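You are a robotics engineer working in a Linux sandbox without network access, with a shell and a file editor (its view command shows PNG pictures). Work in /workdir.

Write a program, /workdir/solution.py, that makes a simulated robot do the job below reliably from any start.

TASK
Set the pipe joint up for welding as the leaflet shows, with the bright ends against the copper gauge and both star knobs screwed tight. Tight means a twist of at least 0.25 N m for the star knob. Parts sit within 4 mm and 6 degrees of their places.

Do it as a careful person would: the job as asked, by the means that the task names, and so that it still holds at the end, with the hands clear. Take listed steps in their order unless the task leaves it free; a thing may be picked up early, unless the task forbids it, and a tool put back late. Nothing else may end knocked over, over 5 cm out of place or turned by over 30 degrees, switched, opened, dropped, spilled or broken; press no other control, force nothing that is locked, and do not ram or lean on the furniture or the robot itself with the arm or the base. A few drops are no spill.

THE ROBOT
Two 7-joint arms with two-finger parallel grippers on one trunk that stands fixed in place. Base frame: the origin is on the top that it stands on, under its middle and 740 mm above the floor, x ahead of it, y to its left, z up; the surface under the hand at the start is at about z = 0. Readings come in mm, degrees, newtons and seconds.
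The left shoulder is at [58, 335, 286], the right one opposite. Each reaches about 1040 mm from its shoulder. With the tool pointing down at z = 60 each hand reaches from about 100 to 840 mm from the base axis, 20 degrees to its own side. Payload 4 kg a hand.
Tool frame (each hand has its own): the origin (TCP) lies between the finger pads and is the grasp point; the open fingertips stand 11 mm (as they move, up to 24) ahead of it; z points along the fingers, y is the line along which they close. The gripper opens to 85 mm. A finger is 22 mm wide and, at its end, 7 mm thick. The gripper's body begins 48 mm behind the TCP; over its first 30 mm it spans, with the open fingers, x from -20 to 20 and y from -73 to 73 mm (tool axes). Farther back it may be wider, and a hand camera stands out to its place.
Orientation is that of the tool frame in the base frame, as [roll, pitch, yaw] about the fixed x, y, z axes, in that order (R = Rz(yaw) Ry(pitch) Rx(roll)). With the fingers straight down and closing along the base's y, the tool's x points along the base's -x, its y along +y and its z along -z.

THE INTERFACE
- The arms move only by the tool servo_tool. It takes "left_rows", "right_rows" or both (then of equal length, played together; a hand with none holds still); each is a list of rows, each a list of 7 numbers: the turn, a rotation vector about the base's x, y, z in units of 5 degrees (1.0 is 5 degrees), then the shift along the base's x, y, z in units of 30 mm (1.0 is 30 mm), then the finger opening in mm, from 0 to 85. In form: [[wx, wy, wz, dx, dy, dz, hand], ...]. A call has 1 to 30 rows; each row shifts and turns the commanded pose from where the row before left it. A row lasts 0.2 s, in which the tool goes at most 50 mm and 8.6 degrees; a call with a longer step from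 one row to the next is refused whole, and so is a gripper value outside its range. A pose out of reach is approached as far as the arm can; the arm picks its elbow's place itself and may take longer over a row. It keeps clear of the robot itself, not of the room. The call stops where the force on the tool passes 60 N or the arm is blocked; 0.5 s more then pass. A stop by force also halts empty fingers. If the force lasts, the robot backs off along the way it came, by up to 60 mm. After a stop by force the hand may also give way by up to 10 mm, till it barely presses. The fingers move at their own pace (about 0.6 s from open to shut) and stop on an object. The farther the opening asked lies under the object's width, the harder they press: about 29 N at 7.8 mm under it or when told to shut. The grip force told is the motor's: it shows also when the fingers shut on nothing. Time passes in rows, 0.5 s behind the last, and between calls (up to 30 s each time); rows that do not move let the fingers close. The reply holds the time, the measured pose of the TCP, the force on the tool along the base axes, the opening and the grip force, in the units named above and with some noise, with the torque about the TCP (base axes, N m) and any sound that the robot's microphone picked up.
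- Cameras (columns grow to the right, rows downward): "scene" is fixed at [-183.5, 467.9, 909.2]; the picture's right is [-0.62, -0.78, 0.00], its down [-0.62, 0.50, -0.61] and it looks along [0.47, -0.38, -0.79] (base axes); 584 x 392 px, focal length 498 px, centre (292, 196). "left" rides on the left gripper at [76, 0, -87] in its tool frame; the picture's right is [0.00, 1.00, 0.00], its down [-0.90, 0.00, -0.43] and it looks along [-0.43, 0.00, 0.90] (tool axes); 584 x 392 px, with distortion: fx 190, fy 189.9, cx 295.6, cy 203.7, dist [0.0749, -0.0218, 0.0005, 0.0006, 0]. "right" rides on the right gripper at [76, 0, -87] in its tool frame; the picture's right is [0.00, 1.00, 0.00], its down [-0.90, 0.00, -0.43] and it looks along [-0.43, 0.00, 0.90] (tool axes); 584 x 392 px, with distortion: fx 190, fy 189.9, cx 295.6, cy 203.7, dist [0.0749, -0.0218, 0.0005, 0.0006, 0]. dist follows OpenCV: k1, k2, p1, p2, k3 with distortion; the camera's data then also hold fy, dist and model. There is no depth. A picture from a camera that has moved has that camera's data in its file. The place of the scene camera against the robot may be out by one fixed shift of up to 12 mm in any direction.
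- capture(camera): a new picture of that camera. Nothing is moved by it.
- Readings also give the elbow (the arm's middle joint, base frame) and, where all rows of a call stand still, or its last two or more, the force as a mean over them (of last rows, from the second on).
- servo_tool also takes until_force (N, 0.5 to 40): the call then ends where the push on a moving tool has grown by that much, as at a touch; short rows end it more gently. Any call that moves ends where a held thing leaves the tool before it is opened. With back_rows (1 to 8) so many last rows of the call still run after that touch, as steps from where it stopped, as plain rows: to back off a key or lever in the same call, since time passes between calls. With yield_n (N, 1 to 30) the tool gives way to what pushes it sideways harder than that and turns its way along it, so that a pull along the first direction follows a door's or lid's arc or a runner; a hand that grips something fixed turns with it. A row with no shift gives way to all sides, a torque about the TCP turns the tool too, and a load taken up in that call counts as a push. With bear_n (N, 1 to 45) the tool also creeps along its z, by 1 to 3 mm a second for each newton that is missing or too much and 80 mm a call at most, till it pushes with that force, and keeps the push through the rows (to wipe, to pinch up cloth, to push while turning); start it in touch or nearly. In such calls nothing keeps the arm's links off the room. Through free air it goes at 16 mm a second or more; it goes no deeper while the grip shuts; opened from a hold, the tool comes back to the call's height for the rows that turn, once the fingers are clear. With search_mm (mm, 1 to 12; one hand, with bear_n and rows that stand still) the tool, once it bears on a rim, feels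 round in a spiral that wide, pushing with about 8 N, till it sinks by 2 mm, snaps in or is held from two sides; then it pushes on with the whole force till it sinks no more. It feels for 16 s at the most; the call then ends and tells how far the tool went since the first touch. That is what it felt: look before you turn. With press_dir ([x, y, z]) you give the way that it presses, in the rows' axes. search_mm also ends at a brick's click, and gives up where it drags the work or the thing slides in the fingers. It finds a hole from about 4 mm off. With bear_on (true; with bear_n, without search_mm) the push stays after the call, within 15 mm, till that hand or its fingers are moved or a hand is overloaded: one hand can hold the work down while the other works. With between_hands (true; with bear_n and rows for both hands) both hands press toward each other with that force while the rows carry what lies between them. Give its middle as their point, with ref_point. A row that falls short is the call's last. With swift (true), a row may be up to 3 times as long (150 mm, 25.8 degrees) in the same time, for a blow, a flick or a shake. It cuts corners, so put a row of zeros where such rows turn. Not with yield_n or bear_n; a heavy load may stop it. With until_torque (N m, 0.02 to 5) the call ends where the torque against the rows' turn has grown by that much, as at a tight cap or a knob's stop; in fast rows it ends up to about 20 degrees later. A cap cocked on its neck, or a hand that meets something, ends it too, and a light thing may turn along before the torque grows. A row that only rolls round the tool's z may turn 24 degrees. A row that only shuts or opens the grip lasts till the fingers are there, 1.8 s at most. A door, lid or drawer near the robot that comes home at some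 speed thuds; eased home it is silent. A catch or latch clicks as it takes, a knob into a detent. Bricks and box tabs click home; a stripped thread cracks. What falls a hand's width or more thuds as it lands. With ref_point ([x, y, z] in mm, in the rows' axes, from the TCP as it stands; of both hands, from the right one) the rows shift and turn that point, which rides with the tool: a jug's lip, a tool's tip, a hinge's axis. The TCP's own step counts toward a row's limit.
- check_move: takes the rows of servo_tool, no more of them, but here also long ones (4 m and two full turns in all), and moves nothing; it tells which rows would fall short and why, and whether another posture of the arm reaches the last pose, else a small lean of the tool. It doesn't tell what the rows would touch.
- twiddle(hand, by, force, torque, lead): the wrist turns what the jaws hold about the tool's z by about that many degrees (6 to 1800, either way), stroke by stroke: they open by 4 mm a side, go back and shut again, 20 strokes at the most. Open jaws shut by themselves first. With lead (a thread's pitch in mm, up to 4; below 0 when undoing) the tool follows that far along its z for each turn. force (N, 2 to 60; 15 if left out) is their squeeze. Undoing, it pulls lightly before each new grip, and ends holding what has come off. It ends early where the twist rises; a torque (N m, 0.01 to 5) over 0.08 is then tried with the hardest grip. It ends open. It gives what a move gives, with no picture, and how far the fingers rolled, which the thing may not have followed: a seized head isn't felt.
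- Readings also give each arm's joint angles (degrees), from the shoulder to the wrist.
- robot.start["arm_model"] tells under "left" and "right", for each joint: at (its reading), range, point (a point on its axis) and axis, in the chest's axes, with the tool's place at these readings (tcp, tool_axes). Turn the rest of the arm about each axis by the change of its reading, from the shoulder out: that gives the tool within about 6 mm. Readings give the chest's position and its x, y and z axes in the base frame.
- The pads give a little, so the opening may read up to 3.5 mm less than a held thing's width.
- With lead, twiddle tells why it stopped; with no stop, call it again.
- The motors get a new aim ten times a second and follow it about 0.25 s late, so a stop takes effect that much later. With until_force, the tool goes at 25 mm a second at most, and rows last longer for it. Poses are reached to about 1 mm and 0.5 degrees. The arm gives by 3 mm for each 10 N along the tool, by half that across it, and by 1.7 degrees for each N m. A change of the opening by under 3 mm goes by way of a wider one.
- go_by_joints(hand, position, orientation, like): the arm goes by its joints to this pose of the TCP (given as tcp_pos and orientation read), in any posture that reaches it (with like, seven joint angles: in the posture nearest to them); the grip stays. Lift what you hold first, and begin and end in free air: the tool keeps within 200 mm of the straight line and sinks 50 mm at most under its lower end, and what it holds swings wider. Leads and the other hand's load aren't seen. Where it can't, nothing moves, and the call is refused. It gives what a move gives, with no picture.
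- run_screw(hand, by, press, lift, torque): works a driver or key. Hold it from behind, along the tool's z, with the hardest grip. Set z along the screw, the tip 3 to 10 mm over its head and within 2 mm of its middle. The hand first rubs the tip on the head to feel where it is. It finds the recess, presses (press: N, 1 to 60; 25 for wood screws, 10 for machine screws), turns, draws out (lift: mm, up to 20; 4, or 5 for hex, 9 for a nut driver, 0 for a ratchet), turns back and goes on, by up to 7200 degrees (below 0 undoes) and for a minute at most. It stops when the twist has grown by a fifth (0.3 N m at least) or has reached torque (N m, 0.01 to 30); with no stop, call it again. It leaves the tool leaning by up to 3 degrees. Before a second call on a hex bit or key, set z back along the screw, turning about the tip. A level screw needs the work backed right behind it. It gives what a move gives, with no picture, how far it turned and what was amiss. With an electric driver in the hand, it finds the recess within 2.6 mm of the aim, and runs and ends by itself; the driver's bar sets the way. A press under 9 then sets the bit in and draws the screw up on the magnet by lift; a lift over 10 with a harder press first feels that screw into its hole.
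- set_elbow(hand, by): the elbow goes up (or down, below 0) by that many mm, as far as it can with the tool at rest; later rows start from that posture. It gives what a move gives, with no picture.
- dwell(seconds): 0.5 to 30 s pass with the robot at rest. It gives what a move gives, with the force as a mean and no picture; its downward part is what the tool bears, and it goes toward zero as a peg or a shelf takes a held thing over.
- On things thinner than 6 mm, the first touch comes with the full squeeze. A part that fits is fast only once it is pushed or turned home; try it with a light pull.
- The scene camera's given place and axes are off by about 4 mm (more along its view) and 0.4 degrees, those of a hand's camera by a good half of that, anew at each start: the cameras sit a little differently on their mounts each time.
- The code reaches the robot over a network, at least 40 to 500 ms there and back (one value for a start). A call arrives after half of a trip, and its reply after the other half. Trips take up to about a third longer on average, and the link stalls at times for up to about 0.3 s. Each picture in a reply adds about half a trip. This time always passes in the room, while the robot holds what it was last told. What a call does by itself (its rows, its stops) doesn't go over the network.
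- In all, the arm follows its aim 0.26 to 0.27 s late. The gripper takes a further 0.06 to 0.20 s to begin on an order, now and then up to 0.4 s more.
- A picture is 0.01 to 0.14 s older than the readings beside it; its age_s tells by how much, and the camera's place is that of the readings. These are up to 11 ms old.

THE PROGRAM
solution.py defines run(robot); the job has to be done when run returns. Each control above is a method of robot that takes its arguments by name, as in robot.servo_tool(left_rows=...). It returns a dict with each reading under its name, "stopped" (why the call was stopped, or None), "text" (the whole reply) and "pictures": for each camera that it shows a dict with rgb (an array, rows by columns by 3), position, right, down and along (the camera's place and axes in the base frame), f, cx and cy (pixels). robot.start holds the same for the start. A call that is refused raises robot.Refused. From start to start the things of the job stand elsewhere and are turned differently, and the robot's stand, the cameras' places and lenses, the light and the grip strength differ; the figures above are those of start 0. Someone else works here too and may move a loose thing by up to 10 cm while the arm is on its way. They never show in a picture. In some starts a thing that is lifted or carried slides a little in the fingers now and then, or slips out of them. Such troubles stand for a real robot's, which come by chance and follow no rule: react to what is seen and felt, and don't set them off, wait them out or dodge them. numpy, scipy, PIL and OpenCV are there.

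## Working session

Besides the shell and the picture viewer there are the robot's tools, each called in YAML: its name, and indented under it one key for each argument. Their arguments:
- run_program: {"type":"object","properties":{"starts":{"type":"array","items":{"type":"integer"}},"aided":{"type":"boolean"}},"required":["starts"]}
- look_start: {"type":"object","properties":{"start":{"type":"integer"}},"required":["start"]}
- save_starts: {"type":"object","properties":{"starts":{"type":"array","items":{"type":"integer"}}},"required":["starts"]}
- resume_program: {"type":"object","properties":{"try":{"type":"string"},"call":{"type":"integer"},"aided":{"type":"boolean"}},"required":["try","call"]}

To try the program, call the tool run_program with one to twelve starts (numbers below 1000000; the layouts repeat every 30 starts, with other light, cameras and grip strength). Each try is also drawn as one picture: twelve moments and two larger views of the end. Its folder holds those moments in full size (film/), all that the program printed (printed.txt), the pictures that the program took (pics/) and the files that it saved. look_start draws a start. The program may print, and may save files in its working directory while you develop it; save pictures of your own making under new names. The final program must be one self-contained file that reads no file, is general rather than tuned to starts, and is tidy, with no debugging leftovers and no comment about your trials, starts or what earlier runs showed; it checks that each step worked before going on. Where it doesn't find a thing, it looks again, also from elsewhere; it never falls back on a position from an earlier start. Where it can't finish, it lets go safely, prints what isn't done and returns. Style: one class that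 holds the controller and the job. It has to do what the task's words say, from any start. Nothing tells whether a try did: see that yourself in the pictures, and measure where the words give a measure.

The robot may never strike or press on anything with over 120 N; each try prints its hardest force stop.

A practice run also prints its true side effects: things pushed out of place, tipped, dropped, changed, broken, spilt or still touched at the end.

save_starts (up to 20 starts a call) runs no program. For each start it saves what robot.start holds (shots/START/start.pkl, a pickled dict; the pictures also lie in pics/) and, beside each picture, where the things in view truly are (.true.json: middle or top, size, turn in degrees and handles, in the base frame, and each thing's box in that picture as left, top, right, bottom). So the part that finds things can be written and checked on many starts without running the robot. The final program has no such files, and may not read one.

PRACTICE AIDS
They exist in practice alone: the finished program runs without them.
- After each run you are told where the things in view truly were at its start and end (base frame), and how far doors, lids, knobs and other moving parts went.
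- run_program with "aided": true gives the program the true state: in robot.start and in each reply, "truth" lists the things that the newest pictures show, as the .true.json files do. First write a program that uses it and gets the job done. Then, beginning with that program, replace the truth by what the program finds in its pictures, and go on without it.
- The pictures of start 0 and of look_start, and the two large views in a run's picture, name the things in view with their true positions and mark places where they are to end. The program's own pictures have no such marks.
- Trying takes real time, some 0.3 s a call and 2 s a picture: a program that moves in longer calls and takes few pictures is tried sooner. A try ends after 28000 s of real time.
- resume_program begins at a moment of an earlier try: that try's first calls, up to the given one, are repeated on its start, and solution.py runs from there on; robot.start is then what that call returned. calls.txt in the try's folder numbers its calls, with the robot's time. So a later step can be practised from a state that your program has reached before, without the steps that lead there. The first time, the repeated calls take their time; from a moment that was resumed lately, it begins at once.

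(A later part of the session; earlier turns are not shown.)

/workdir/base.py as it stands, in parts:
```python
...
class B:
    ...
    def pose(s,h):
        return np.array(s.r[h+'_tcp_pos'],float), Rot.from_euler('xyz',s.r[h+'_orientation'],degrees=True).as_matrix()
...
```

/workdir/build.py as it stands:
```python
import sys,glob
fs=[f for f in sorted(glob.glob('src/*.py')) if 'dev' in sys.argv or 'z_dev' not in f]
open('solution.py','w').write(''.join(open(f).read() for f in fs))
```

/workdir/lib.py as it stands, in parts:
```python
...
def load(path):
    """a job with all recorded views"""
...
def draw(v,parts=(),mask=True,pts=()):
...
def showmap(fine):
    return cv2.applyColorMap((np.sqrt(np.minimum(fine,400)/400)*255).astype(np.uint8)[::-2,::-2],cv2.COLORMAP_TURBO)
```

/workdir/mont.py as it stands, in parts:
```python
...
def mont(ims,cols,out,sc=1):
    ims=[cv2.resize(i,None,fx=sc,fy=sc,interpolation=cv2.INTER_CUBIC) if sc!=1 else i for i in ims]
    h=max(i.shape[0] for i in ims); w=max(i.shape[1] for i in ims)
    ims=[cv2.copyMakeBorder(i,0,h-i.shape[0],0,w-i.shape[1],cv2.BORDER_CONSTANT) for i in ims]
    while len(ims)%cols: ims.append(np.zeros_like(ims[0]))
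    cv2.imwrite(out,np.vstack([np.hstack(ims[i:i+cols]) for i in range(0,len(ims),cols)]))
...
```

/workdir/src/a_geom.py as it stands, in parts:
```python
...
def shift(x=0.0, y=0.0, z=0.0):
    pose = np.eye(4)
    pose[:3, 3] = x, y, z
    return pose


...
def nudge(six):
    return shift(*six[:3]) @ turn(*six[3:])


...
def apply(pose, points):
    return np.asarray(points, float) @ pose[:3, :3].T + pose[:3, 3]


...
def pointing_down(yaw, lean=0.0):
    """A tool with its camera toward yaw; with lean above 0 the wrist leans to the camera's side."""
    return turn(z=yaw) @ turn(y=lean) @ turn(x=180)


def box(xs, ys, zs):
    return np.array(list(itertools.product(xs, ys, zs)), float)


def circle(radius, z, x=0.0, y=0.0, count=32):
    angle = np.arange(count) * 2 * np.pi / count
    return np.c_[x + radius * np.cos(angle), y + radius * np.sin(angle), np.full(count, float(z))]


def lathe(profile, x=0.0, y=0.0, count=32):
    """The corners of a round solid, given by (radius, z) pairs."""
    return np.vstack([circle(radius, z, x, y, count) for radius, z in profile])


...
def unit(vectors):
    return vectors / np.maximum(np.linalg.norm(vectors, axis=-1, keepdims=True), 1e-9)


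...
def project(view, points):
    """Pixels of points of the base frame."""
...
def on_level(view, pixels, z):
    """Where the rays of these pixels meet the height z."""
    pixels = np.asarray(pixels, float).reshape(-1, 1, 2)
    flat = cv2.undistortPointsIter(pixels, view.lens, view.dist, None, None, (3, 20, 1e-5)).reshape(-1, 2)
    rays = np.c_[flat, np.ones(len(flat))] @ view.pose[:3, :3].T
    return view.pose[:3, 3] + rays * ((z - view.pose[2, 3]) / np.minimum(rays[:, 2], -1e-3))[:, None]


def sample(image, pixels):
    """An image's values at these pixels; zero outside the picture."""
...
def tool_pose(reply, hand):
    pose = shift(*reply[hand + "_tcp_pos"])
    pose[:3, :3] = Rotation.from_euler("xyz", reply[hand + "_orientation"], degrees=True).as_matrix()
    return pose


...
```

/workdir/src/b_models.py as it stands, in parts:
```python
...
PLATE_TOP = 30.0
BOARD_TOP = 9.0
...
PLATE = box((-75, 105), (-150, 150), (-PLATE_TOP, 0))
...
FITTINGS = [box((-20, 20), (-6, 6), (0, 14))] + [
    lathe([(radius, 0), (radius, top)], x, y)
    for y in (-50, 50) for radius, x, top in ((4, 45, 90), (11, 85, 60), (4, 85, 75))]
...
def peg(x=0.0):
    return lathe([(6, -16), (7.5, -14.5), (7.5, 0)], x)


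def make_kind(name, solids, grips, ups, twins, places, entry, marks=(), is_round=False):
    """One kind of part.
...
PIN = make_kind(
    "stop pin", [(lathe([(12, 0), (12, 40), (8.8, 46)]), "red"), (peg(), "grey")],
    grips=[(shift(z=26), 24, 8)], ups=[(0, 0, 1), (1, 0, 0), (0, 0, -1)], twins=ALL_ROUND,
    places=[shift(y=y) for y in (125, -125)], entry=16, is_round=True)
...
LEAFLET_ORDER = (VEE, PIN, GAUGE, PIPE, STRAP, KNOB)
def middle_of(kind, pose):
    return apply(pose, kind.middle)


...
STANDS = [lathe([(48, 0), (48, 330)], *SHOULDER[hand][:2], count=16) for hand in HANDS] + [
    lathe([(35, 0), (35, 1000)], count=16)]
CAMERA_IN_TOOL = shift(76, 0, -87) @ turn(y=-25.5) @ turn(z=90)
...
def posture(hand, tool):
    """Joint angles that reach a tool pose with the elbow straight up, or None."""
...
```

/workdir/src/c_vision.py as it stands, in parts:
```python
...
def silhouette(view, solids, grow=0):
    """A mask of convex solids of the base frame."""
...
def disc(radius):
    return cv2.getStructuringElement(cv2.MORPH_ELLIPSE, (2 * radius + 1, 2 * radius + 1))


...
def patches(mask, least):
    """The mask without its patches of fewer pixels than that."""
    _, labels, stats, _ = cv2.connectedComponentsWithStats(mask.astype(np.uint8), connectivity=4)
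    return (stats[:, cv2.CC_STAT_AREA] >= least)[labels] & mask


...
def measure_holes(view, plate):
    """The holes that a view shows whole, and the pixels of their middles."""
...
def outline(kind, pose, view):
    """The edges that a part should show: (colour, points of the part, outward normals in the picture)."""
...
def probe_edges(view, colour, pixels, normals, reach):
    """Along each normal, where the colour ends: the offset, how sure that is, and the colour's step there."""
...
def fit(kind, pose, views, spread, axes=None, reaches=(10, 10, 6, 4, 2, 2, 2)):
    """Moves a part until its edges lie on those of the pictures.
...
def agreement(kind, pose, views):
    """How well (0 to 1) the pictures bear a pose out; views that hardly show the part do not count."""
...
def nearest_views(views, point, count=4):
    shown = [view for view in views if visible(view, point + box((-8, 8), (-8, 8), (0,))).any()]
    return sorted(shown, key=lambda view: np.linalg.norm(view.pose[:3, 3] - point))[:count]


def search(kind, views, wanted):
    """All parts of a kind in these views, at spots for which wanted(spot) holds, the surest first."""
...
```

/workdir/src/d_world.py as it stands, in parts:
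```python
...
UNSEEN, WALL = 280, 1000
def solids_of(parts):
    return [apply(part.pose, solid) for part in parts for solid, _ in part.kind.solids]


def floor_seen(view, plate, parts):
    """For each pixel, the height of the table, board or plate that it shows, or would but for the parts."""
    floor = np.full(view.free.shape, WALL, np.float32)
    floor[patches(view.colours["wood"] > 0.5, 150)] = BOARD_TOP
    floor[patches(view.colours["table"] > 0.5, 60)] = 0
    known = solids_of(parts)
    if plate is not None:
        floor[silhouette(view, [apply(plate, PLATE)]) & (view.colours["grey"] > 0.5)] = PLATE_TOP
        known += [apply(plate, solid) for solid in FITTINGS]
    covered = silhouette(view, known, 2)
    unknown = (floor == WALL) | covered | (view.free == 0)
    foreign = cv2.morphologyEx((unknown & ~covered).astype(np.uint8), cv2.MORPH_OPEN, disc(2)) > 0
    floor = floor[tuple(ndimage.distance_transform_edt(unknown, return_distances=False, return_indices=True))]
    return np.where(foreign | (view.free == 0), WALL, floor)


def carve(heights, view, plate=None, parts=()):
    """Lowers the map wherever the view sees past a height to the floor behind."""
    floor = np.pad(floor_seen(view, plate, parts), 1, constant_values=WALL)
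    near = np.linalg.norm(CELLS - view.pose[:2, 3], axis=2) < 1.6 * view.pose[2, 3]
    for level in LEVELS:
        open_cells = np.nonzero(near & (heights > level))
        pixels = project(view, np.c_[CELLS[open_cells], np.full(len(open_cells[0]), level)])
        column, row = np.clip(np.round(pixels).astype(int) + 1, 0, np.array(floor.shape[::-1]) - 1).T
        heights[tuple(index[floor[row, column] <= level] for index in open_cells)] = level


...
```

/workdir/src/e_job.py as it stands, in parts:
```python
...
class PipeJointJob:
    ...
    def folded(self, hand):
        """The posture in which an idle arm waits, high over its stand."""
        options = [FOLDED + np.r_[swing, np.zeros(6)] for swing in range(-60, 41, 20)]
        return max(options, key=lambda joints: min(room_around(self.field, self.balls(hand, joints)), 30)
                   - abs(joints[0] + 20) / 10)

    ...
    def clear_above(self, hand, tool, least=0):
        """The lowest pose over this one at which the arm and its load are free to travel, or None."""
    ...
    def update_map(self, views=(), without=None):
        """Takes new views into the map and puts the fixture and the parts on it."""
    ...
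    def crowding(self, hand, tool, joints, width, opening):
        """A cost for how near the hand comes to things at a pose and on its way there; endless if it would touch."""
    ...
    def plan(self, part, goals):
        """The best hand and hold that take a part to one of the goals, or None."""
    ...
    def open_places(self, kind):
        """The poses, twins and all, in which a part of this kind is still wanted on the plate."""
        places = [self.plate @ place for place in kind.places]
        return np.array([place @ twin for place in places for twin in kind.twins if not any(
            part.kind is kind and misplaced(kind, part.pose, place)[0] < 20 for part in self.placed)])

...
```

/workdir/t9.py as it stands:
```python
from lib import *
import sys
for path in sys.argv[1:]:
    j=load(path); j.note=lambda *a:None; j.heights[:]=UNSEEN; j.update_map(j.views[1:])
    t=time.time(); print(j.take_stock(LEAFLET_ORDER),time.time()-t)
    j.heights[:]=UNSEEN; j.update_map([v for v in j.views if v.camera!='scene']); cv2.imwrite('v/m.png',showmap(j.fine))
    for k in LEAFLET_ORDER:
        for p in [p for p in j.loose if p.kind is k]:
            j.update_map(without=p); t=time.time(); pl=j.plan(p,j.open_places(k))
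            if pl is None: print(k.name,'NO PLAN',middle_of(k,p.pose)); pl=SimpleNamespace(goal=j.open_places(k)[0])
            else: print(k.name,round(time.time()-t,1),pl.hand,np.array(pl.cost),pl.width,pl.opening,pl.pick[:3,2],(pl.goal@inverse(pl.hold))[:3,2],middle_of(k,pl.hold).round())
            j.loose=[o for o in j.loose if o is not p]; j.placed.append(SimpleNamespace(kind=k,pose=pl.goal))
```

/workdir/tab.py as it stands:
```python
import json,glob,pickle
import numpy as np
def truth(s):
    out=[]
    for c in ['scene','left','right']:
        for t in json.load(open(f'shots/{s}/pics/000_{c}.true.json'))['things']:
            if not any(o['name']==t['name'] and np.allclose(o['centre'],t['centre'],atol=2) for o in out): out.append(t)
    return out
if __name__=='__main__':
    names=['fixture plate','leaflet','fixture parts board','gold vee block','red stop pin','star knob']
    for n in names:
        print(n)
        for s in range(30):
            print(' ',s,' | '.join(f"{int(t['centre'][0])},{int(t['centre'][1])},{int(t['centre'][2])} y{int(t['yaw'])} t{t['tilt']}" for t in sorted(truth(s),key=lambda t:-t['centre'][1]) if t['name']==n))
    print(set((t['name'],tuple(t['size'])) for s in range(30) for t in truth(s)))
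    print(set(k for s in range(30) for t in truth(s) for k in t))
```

View /workdir/v/m.png

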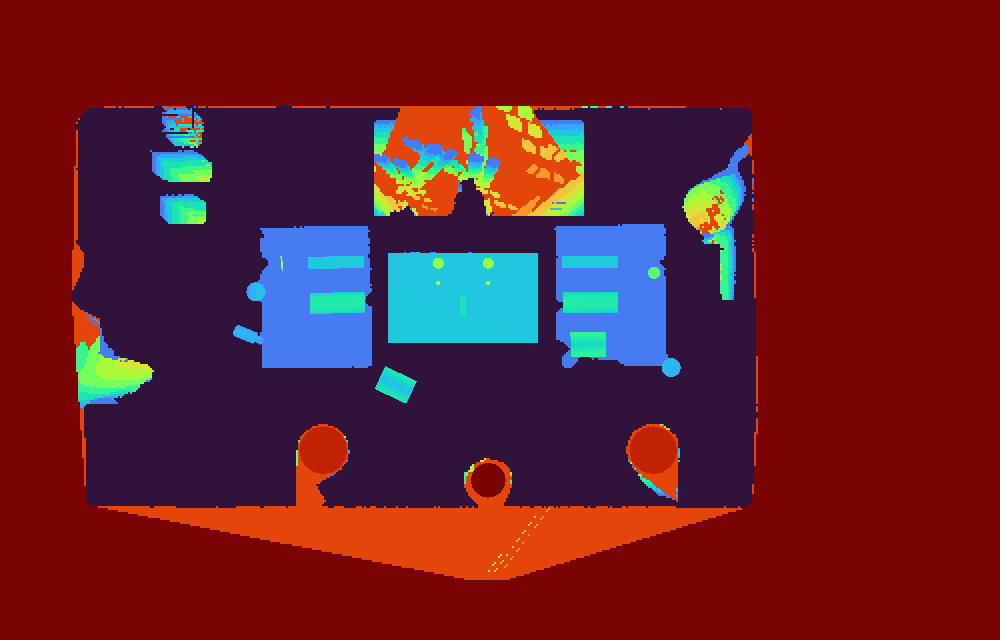

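```bash
cd /workdir && python3 - <<'E'
s=open('src/d_world.py').read()
a=s.index("    floor = np.full(view.free.shape"); b=s.index("def carve")
s=s[:a]+'''    wood, table = (view.colours[colour] > 0.5 for colour in ("wood", "table"))
    ground = patches(cv2.dilate((wood | table).astype(np.uint8), disc(1)) > 0, 2500)
    floor = np.select([patches(table, 60) & ground, patches(wood, 150) & ground], [0, BOARD_TOP], WALL)
    known = solids_of(parts)
    if plate is not None:
        floor[silhouette(view, [apply(plate, PLATE)])] = PLATE_TOP
        known += [apply(plate, solid) for solid in FITTINGS]
    covered = silhouette(view, known, 2)
    foreign = cv2.morphologyEx(((floor == WALL) & ~covered).astype(np.uint8), cv2.MORPH_OPEN, disc(2)) > 0
    unknown = ((floor == WALL) & ~foreign) | covered | (view.free == 0)
    floor = floor[tuple(ndimage.distance_transform_edt(unknown, return_distances=False, return_indices=True))]
    return np.where(view.free == 0, WALL, floor)


'''+s[b:]
open('src/d_world.py','w').write(s)
E
cat > t10.py <<'E'
from lib import *
ims=[]
for s in (0,9,14):
    j=load(f'runs/008_start{s}')
    G=np.stack(np.meshgrid(np.arange(-40,160,3.),np.arange(-130,130,3.),np.arange(0,200,5.),indexing='ij'),-1)
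    free=np.zeros(G.shape[:3],bool)
    for v in j.views[1:]:
        m=((v.colours['table']>.5)|(v.colours['wood']>.5)).astype(np.float32); loc=(G-v.pose[:3,3])@v.pose[:3,2]
        free|=(sample(m,project(v,G))>.9)&(loc>50)
    occ=~free
    for z in (10,50,80,110,140,180):
        im=cv2.resize(occ[::-1,::-1,z//5].astype(np.uint8)*255,None,fx=2,fy=2,interpolation=cv2.INTER_NEAREST); ims.append(cv2.cvtColor(cv2.copyMakeBorder(im,1,1,1,1,0,value=128),cv2.COLOR_GRAY2BGR))
    v=min(j.views[1:],key=lambda v:np.linalg.norm(v.pose[:3,3])+1000*(np.abs(project(v,(20,0,50))-(292,180))>(260,160)).any())
    ims.append(cv2.getRectSubPix(draw(v,mask=False),(176,136),tuple(map(float,project(v,(20,0,50))))))
mont.mont(ims,7,'v/m.png')
E
python3 t10.py
```

```text
(no output)
```

View /workdir/v/m.png

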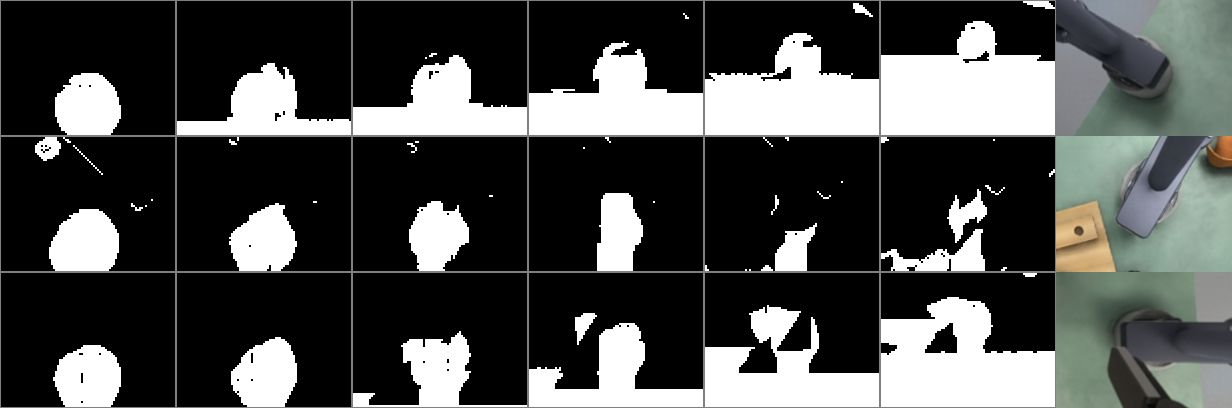

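```bash
cd /workdir && python3 - <<'E'
s=open('src/b_models.py').read()
s=s.replace("""    lathe([(35, 0), (35, 1000)], count=16)]""","""    lathe([(35, 0), (35, 1000)], count=16), lathe([(52, 0), (52, 105)], count=16), box((-90, 78), (-30, 30), (95, 130))]""")
open('src/b_models.py','w').write(s)
E
python3 build.py dev; python3 t9.py runs/008_start0 | head -3
```

```text
True 39.103901386260986
vee block 0.6 right [1.63 0.18 0.88] 50 68 [-0.11 -0.23 -0.97] [-0.   -0.26 -0.97] [-22.  -0.  19.]
vee block 0.5 left [1.63 0.17 0.88] 50 68 [ 0.01  0.25 -0.97] [-0.    0.26 -0.97] [-22.  -0.  19.]
```

run_program:
  starts: [1]

```text
start 1: the program ran to its end; ended at 910 s after 282 calls; force stops 0; side effects: none; picture: runs/009_start1/film.png
truly, at the start (base frame, mm): gold vee block middle [407.0, 416.0, 23.0], turned -83.0 degrees; red stop pin middle [128.0, 169.0, 31.0], turned 171.0 degrees; steel pipe end middle [309.0, 210.0, 30.0], turned 0.0 degrees; blue clamp strap middle [390.0, 210.0, 25.0], turned 0.0 degrees; gold vee block middle [136.0, -248.0, 23.0], turned 162.0 degrees; red stop pin middle [396.0, -426.0, 40.0], turned -55.0 degrees; steel pipe end middle [304.0, -296.0, 30.0], turned 177.0 degrees; blue clamp strap middle [385.0, -300.0, 25.0], turned -3.0 degrees; copper gap gauge middle [390.0, 320.0, 57.0], turned -90.0 degrees; star knob middle [290.0, 386.0, 11.0], turned -128.0 degrees; star knob middle [451.0, -357.0, 20.0], turned 111.0 degrees; leaflet middle [575.0, -50.0, 133.0], turned -90.0 degrees; fixture parts board middle [320.0, 250.0, 14.0], turned -90.0 degrees; fixture plate middle [315.0, -50.0, 60.0], turned -90.0 degrees; fixture parts board middle [313.0, -336.0, 14.0], turned -93.0 degrees
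truly, at the end (base frame, mm): gold vee block middle [300.0, -99.0, 37.0], turned 90.0 degrees; red stop pin middle [128.0, 169.0, 31.0], turned 171.0 degrees; steel pipe end middle [309.0, 210.0, 30.0], turned 0.0 degrees; blue clamp strap middle [390.0, 210.0, 25.0], turned 0.0 degrees; gold vee block middle [299.0, 0.0, 37.0], turned 90.0 degrees; red stop pin middle [150.0, -80.0, 12.0], turned 119.0 degrees; steel pipe end middle [304.0, -296.0, 30.0], turned 177.0 degrees; blue clamp strap middle [385.0, -300.0, 25.0], turned -3.0 degrees; copper gap gauge middle [390.0, 320.0, 57.0], turned -90.0 degrees; star knob middle [290.0, 386.0, 11.0], turned -128.0 degrees; star knob middle [451.0, -357.0, 20.0], turned 111.0 degrees
[337 v37 c145] TROUBLE the left arm has no clear way to its rest
[679 v74 c239] TROUBLE no stop pin was found
[894 v90 c275] TROUBLE no stop pin was found
not done: stop pin
[910 v90 c282] end; cpu 338
```

```bash
cd /workdir && cut -c1-220 runs/009_start1/log.txt
```

```text
[96 v18 c45] calibrated [15, 12, 11, 17, 18, 12] [-0.4  2.7 -0.7  0.   0.  -0.1 -0.7 -0.2 -1.3 -0.1 -0.   0.3 -2.3  0.1 -1.1  0.  -0.3  0.2] 0.19637261088646465 [299.6 -50.3  29.3] -0.11039481134737993
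[96 v18 c45] found vee block [406.1 416.6  27.9] 0.74
[96 v18 c45] found vee block [ 135.4 -248.7   31.3] 0.73
[96 v18 c45] found stop pin [ 393.9 -426.1   44.5] 0.8
[96 v18 c45] found stop pin [127.8 168.3  40.1] 0.79
[96 v18 c45] found gauge [389.3 319.8  55.5] 0.88
[96 v18 c45] found pipe [ 303.9 -296.    29.8] 0.87
[96 v18 c45] found pipe [309.1 209.6  29.7] 0.8
[96 v18 c45] found clamp strap [ 384.3 -300.5   24.2] 0.96
[96 v18 c45] found clamp strap [388.5 209.3  25.1] 0.93
[96 v18 c45] found star knob [ 449.5 -358.1   18.8] 0.89
[96 v18 c45] found star knob [289.  386.6  17.2] 0.7
[136 v20 c49] locate vee block [406.1 416.6  27.9] [(([406.7, 415. ,  30.5]), 0.82)]
[136 v20 c49] plan vee block left True [1.6 1.1 1. ] 50 68 [-0.   0.3 -1. ] [-0.  -0.3 -1. ] [   3.1   34.4    0.   123.3   32.3   28.2 -129.4] [ 53.5  35.7   0.  114.1 -26.8  20.1  61.1]
[146 v21 c55] last look ((0.5630567074558644), (0.14747322321143372)) 0.8
[151 v21 c57] gripped 49.9 19.6 [ 0.5 -0.2 -1.1] [0.5, 0.1, 1.4]
[178 v23 c68] in hand 2 0.72 (([2.7, 0.5, 0.5]), ([-0.2, -0.4,  0.3]))
[178 v23 c68] holes 14 1.11
[191 v23 c75] touch [ 0.1 -0.1  0.9] [0.6, -0.6, -3.1] True
[192 v23 c76] pressed [ 0.4 -0.3  0.6] [-1.5, 1.9, 6.5]
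[197 v25 c81] verify vee block 0.81 [0.1 0.1 0.5] 0.9
[214 v27 c88] locate vee block [ 135.4 -248.7   31.3] [(([ 135.4, -249.2,   30.3]), 0.76)]
[214 v27 c88] plan vee block left True [1.6 0.2 0.9] 50 68 [-0.2  0.1 -1. ] [-0.   0.3 -1. ] [ 73.9  60.2   0.   59.  -13.2  70.3 -50.3] [61.2 43.5  0.  95.   8.7 55.  23. ]
[231 v28 c94] last look ((0.5279561342216669), (0.17462462000119106)) 0.75
[235 v28 c96] gripped 49.9 19.6 [ 0.2 -0.4 -0.3] [-0.5, 0.5, 0.4]
[247 v30 c103] in hand 2 0.87 (([-1. ,  0.1,  3. ]), ([-0.1,  3.1,  0. ]))
[247 v30 c103] holes 18 1.13
[260 v30 c110] touch [-0.3  1.  -0. ] [-0.7, 0.7, -2.9] True
[261 v30 c111] pressed [-0.2  0.4 -0.9] [-0.2, 2.3, 5.9]
[266 v32 c116] verify vee block 0.63 [-0.8  0.4 -0.8] 0.6
[281 v34 c123] locate stop pin [ 393.9 -426.1   44.5] [(([ 395.1, -427.5,   41.3]), 0.73)]
[281 v34 c123] plan stop pin left False [1.  5.6 0.7] 24 42 [-0.  -0.9 -0.5] [-0.4 -0.2 -0.9] [  54.    67.     0.    74.  -111.6   34.5  138.3] [ 54.7  42.9   0.  117.7 -56.3  36.7 -33.6]
[301 v35 c130] last look ((1.1489562173807164), (0.02250924987690114)) 0.74
[305 v35 c132] gripped 24.1 19.6 [ 0.4 -0.2 -0.4] [0.6, 0.3, 0.0]
[337 v37 c145] locate stop pin [127.8 168.3  40.1] [(([127.4, 168.1,  37.7]), 0.82)]
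[337 v37 c145] plan stop pin right True [0.  0.2 0.2] 24 42 [-0.1 -0.2 -1. ] [ 0.3 -0.  -1. ] [81.  52.4  0.  74.1 -2.1 68.3 -4.9] [ 69.   36.4   0.  107.8  26.1  33.2  89.3]
[337 v37 c145] TROUBLE the left arm has no clear way to its rest
[340 v37 c147] the left arm has no clear way
[340 v37 c147] the left arm has no clear way
[340 v37 c147] the left arm has no clear way
[340 v37 c147] the left arm has no clear way
[340 v37 c147] the left arm has no clear way
[340 v37 c147] the left arm has no clear way
[340 v37 c147] the left arm has no clear way
[340 v37 c147] the left arm has no clear way
[340 v37 c147] found stop pin [ 393.9 -426.1   44.5] 0.8
[388 v43 c163] the right arm has no clear way
[388 v43 c163] the right arm has no clear way
[479 v54 c191] the right arm has no clear way
[483 v55 c193] locate stop pin [ 393.9 -426.1   44.5] []
[491 v56 c195] locate stop pin [ 393.9 -426.1   44.5] []
[497 v57 c197] locate stop pin [ 393.9 -426.1   44.5] []
[497 v57 c197] the right arm has no clear way
[497 v57 c197] the right arm has no clear way
[502 v58 c199] locate stop pin [ 393.9 -426.1   44.5] []
[582 v65 c216] posture off right [ 5.2 -1.4 -1.7 93.5 13.7 89.  20.4] [16.9 -1.7  9.9 93.7 14.  89.1 20.3]
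[679 v74 c239] TROUBLE no stop pin was found
[740 v77 c249] posture off left [ 29.2  -0.3   0.  121.6  16.4  52.1 111.5] [ 18.9  -0.1  -9.8 121.2  16.   52.  112.3]
[894 v90 c275] TROUBLE no stop pin was found
[910 v90 c282] end; cpu 338
```

```bash
cd /workdir && cat >> lib.py <<'E'
KIND={k.name:k for k in LEAFLET_ORDER}
def restore(j,st):
    mk=lambda ps:[SimpleNamespace(kind=KIND[n],pose=p) for n,p in ps]
    j.loose,j.placed=mk(st['loose']),mk(st['placed']); j.heights=st['heights'].astype(np.float32); j.plate=st['plate']
    j.held={h:l and SimpleNamespace(kind=KIND[l[0]],hold=l[1],width=l[2],goal=l[3]) for h,l in st['held'].items()}
    j.readings=j.views[min(st['view'],len(j.views))-1].readings; j.update_map()
E
cat > t11.py <<'E'
from lib import *
import sys
for path in sys.argv[1:]:
    j=load(path); P=j.plate
    S=[(v,*measure_holes(v,P)) for v in j.views[1:60] if np.linalg.norm(v.pose[:3,3]-P[:3,3])<330]
    S=[x for x in S if len(x[1])>5]
    sp=np.r_[20,20,30,.05,.05,5,np.tile([3,3,3,.3,.3,.3],2)]
    def f(x):
        out=[]
        for v,h,px in S:
            v.pose=v.nominal@nudge(x[6:12] if v.camera=='left' else x[12:]); out.append((project(v,apply(P@nudge(x[:6]),h))-px).ravel()/.25)
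        return np.r_[np.concatenate(out),x/sp]
    r=least_squares(f,np.zeros(18),loss='soft_l1',x_scale=sp); f(r.x); Q=P@nudge(r.x[:6])
    print(path,Q[:3,3],r.x[6:],np.sqrt(np.mean(r.fun[:-18]**2))*.25)
    if len(S)>8:
      for v,h,px in S:
        e=on_level(v,px,Q[2,3])-apply(Q,h); d=apply(Q,h)-v.pose[:3,3]; sl=np.degrees(np.arccos(-unit(d)[:,2])); rad=(e[:,:2]*unit(d[:,:2])).sum(1)
        print(v.index,v.camera,len(h),'slant',sl.mean().round(),'err',e.mean(0)[:2],'radial',rad.mean().round(2),'tool',tool_pose(v.readings,v.camera)[:3,2])
E
python3 t11.py runs/009_start1 runs/008_start0 runs/008_start9
cat > t12.py <<'E'
from lib import *
j=load('runs/009_start1')
m=[m for m in j.R['marks'] if m[0]=='plan' and m[1]=='stop pin'][0]
restore(j,m[3]); p=[p for p in j.loose if np.allclose(p.pose,m[2])][0]; j.update_map(without=p)
cv2.imwrite('v/m.png',showmap(j.fine))
T=p.pose@shift(z=34)@pointing_down(0); q=posture('right',T); print(q,j.crowding('right',T,q,24,42),j.clear_above('right',T@shift(z=-40)),j.folded('left'))
pl=j.plan(p,j.open_places(PIN)); print(pl)
E
python3 t12.py
```

```text
runs/009_start1 [299.55 -50.39  29.89] [-0.56  0.41 -1.84 -0.05 -0.02  0.15 -2.98  0.28 -1.65 -0.01 -0.09  0.11] 0.20115195405947014
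12 left 15 slant 22.0 err [ 0.14 -0.08] radial 0.03 tool [-0. -0. -1.]
13 left 12 slant 31.0 err [-0.01  0.03] radial -0.03 tool [ 0.13 -0.23 -0.97]
14 left 11 slant 32.0 err [-0.31 -0.29] radial -0.11 tool [-0.13  0.23 -0.97]
15 right 17 slant 23.0 err [-0.34  0.13] radial -0.07 tool [-0. -0. -1.]
16 right 18 slant 40.0 err [0.27 0.34] radial 0.22 tool [ 0.26  0.   -0.97]
17 right 12 slant 33.0 err [0.12 0.13] radial 0.09 tool [-0.13  0.22 -0.97]
21 right 10 slant 48.0 err [ 0.01 -0.05] radial -0.05 tool [-0.35  0.61 -0.71]
23 left 9 slant 19.0 err [ 0.22 -0.19] radial -0.07 tool [-0.   -0.27 -0.96]
24 right 11 slant 53.0 err [ 0.08 -0.24] radial -0.25 tool [-0.35  0.61 -0.71]
29 left 7 slant 28.0 err [-0.14 -0.04] radial -0.07 tool [ 0.    0.26 -0.97]
30 left 7 slant 28.0 err [-0.22  0.07] radial 0.13 tool [-0.    0.31 -0.95]
41 left 11 slant 22.0 err [ 0.17 -0.19] radial 0.07 tool [ 0.01  0.   -1.  ]
runs/008_start0 [349.15  49.78  30.32] [ 1.26 -1.66  0.07 -0.42  0.19 -0.02 -2.77 -0.36  1.89 -0.24 -0.06  0.07] 0.17333453679325903
runs/008_start9 [ 424.1  -282.     29.19] [ 1.82  1.68 -2.75  0.04  0.21 -0.16  1.11 -1.08 -4.67 -0.03  0.01  0.03] 0.13558090010328366
None inf None [-20.  -8.   0.  58.   0. 112.   0.]
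None
```

View /workdir/v/m.png

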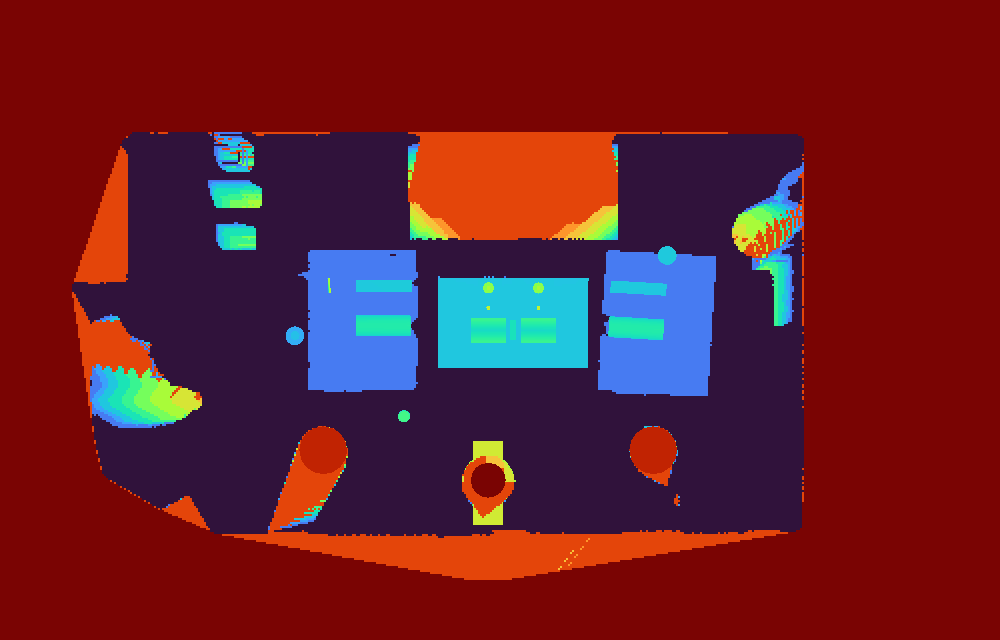

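```bash
cd /workdir && cat >> lib.py <<'E'
def crop(v,parts,c,half=45,sc=3):
    u=project(v,c); o=np.round(u).astype(int)-half
    im=cv2.resize(cv2.getRectSubPix(v.rgb[:,:,::-1].astype(np.uint8),(2*half,2*half),tuple(map(float,o+half-0.5))),None,fx=sc,fy=sc,interpolation=cv2.INTER_CUBIC)
    for k,pose in parts:
        for col,P,n in outline(k,pose,v):
            px=project(v,apply(pose,P)); off,sure,step=probe_edges(v,col,px,n,2)
            for q,of,st,su in zip(px,off,step,sure):
                hit=min(st/.4+.4*su*(col=='grey'),1)*np.exp(-.5*(of/1.1)**4)
                cv2.circle(im,tuple(np.round((q-o+.5)*sc-.5).astype(int)),1,(255,255,0) if hit>.5 else (255,0,255),-1)
    cv2.putText(im,str(v.index),(2,12),0,.45,(255,255,255))
    return im
E
cat > t12.py <<'E'
from lib import *
j=load('runs/009_start1')
m=[m for m in j.R['marks'] if m[0]=='plan' and m[1]=='stop pin'][0]
print(m[2]); V=[j.views[i] for i in (32,33,34)]
ims=[]
for pose in (m[2],shift(396,-426,25)):
    p=fit(PIN,pose,V[:2],(15,15,15,4,4,15)); print(middle_of(PIN,p),p[:3,2],agreement(PIN,p,V[:2]))
    ims+=[crop(v,[(PIN,p)],middle_of(PIN,p),40,4) for v in V]
mont.mont(ims,3,'v/m.png')
E
python3 t12.py
```

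```text
[[   0.89    0.46    0.02  394.73]
 [   0.46   -0.89    0.01 -427.67]
 [   0.02   -0.     -1.     64.28]
 [   0.      0.      0.      1.  ]]
[ 395.15 -427.42   41.39] [ 0.02  0.01 -1.  ] 0.7226044234373686
[ 395.22 -427.45   46.53] [0.01 0.01 1.  ] 0.7181995550566465
```

View /workdir/v/m.png

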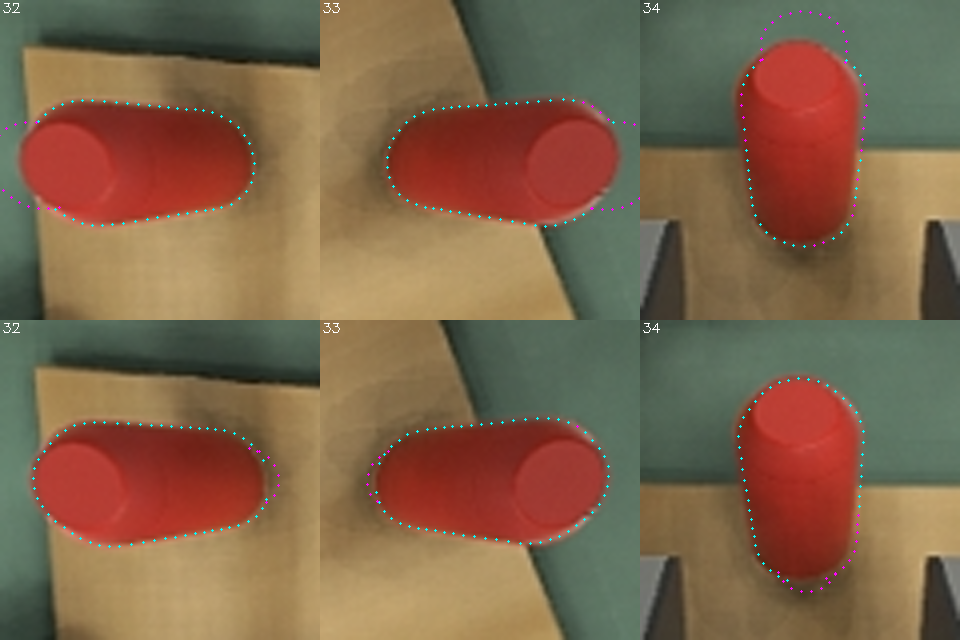

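```bash
cd /workdir && cat > t12.py <<'E'
from lib import *
j=load('runs/009_start1'); c=np.array([150,-80,12.])
V=nearest_views(j.views[36:],c,4)
p=search(PIN,V,lambda s:np.linalg.norm(s-c)<60)[0]; print(p.score,p.pose,[np.linalg.norm(v.pose[:3,3]-c) for v in V])
ims=[crop(v,[(PIN,p.pose)],c,40,4) for v in V]
j=load('runs/008_start0'); c=np.array([290,481,12.]); V=nearest_views(j.views[3:],c,4); p=search(PIN,V,lambda s:np.linalg.norm(s-c)<60)[0]
ims+=[crop(v,[(PIN,p.pose)],c,40,4) for v in V[:2]]
S=pickle.load(open('runs/006_start1/shots.pkl','rb')); print([s['tag'] for s in S])
for s in S:
    if s['tag'].startswith('pin side'):
        im=list(s['pictures'].values())[0]['rgb']; m=(im[...,0].astype(int)-im[...,1]>60)&(im[...,1]<70); l,n=ndimage.label(m); k=np.bincount(l[l>0]).argmax(); y,x=np.argwhere(l==k).mean(0)
        ims.append(cv2.resize(cv2.getRectSubPix(im[:,:,::-1].copy(),(106,106),(float(x),float(y))),None,fx=3,fy=3,interpolation=cv2.INTER_CUBIC))
mont.mont(ims,4,'v/m.png')
E
python3 t12.py
```

```text
0.8866221214703751 [[  0.01   0.49   0.87 136.76]
 [  0.    -0.87   0.49 -88.93]
 [  1.    -0.    -0.01  10.58]
 [  0.     0.     0.     1.  ]] [np.float64(300.1624584785258), np.float64(316.7758206526185), np.float64(365.05502914758335), np.float64(365.3693714903099)]
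['cal', 'cal', 'cal', 'cal', 'cal', 'cal', 'cal', 'cal', 'cal', 'cal', 'vee hover', 'vee at', 'vee inhand', 'vee side0', 'vee side90', 'knob hover', 'knob at', 'knob inhand', 'knob side0', 'knob side90', 'pin hover', 'pin at', 'pin inhand', 'pin side0', 'pin side90', 'strap hover', 'strap at', 'strap inhand', 'strap side0', 'strap side90', 'pipe hover', 'pipe at', 'pipe inhand', 'pipe side0', 'pipe side90', 'gauge hover', 'gauge at', 'gauge inhand', 'gauge side0', 'gauge side90']
```

View /workdir/v/m.png

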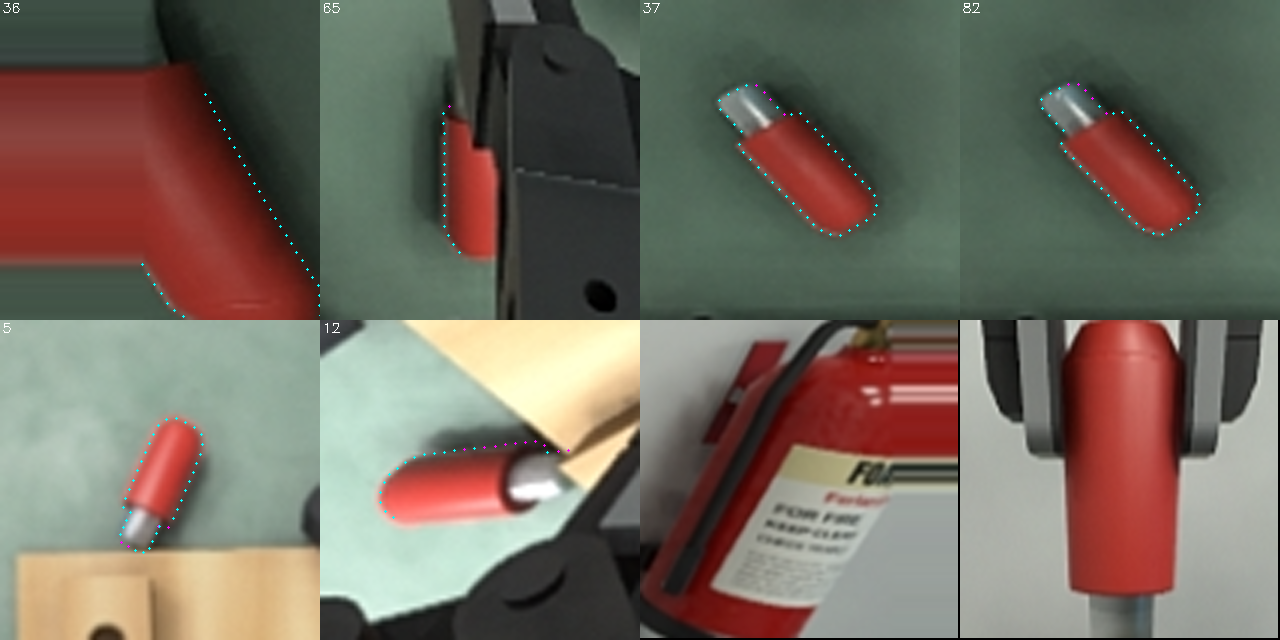

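```bash
cd /workdir && cat > t13.py <<'E'
from lib import *
from scipy.optimize import minimize
def resid(k,pose,V,col=None):
    out=[]
    for v in V:
        for c,P,n in outline(k,pose,v):
            if c==(col or k.colour):
                off,sure,step=probe_edges(v,c,project(v,apply(pose,P)),n,3); out.append(np.where(step>.2,off,3))
    return np.concatenate(out)
if __name__=='__main__':
    j=load('runs/009_start1'); j0=load('runs/008_start0'); j9=load('runs/008_start9')
    cases=[(shift(396,-426,25),[j.views[i] for i in (32,33,34)]),(shift(128,169,16),[j.views[i] for i in (35,36)])]
    for jj,c,lo in ((j,(150,-80,12),37),(j0,(290,481,12),3)):
        c=np.array(c,float); V=nearest_views(jj.views[lo:],c,4); cases.append((search(PIN,V,lambda s:np.linalg.norm(s-c)<60)[0].pose,V))
    cases.append((shift(179,11,25),nearest_views(j9.views[3:],np.array([179,11,50.]),3)))
    def cost(x,show=False):
        k=make_kind('p',[(lathe([(x[0],0),(x[1],x[2]),(x[3],x[4])]),'red'),(peg(),'grey')],PIN.grips,PIN.ups,PIN.twins,PIN.places,16,is_round=True)
        tot=0
        for pose,V in cases:
            p=fit(k,pose,V,(5,5,5,2,2,2),reaches=(4,3,2)); r=resid(k,p,V); tot+=np.mean(np.log1p((r/.5)**2))
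            if show: print(p[:3,3],np.mean(np.abs(r)),np.median(r),agreement(k,p,V))
        return tot
    x0=np.array([12,12,40,8.8,46.]); print(cost(x0,True))
    r=minimize(cost,x0,method='Nelder-Mead',options=dict(initial_simplex=np.vstack([x0,x0-np.diag([1.5,.5,3,1,2])]),maxfev=150)); print(r.x,cost(r.x,True))
E
python3 t13.py
```

```text
[ 395.87 -427.45   23.53] 0.4649093150424219 -0.12974397093057632 0.7297042363163192
[127.3  168.02  14.95] 0.3444953384703096 -0.22256585955619812 0.8128505073588097
[136.38 -89.65  10.62] 0.41538390977277784 0.07895946502685547 0.9269403746207977
[283.55 465.29  12.51] 0.7257080447083214 -0.24824167788028717 0.838798002740599
[177.84  11.78  24.77] 0.23260521285934374 -0.07093612104654312 0.8286864897963495
2.7897271253651192
[ 395.68 -427.3    24.43] 0.41407071953381663 -0.048372671008110046 0.7410584000003964
[127.34 167.95  15.67] 0.264158542196338 -0.07276984304189682 0.826841284858159
[136.65 -89.5   10.6 ] 0.2720834781854849 0.1255800873041153 0.9367150290486311
[283.62 465.95  12.52] 0.6037501629028872 -0.1937858760356903 0.8603907073377529
[177.95  11.58  25.36] 0.20930139656470279 -0.04961208999156952 0.8282431990438701
[11.9  12.03 38.87  8.26 45.75] 2.1808854822813215
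```

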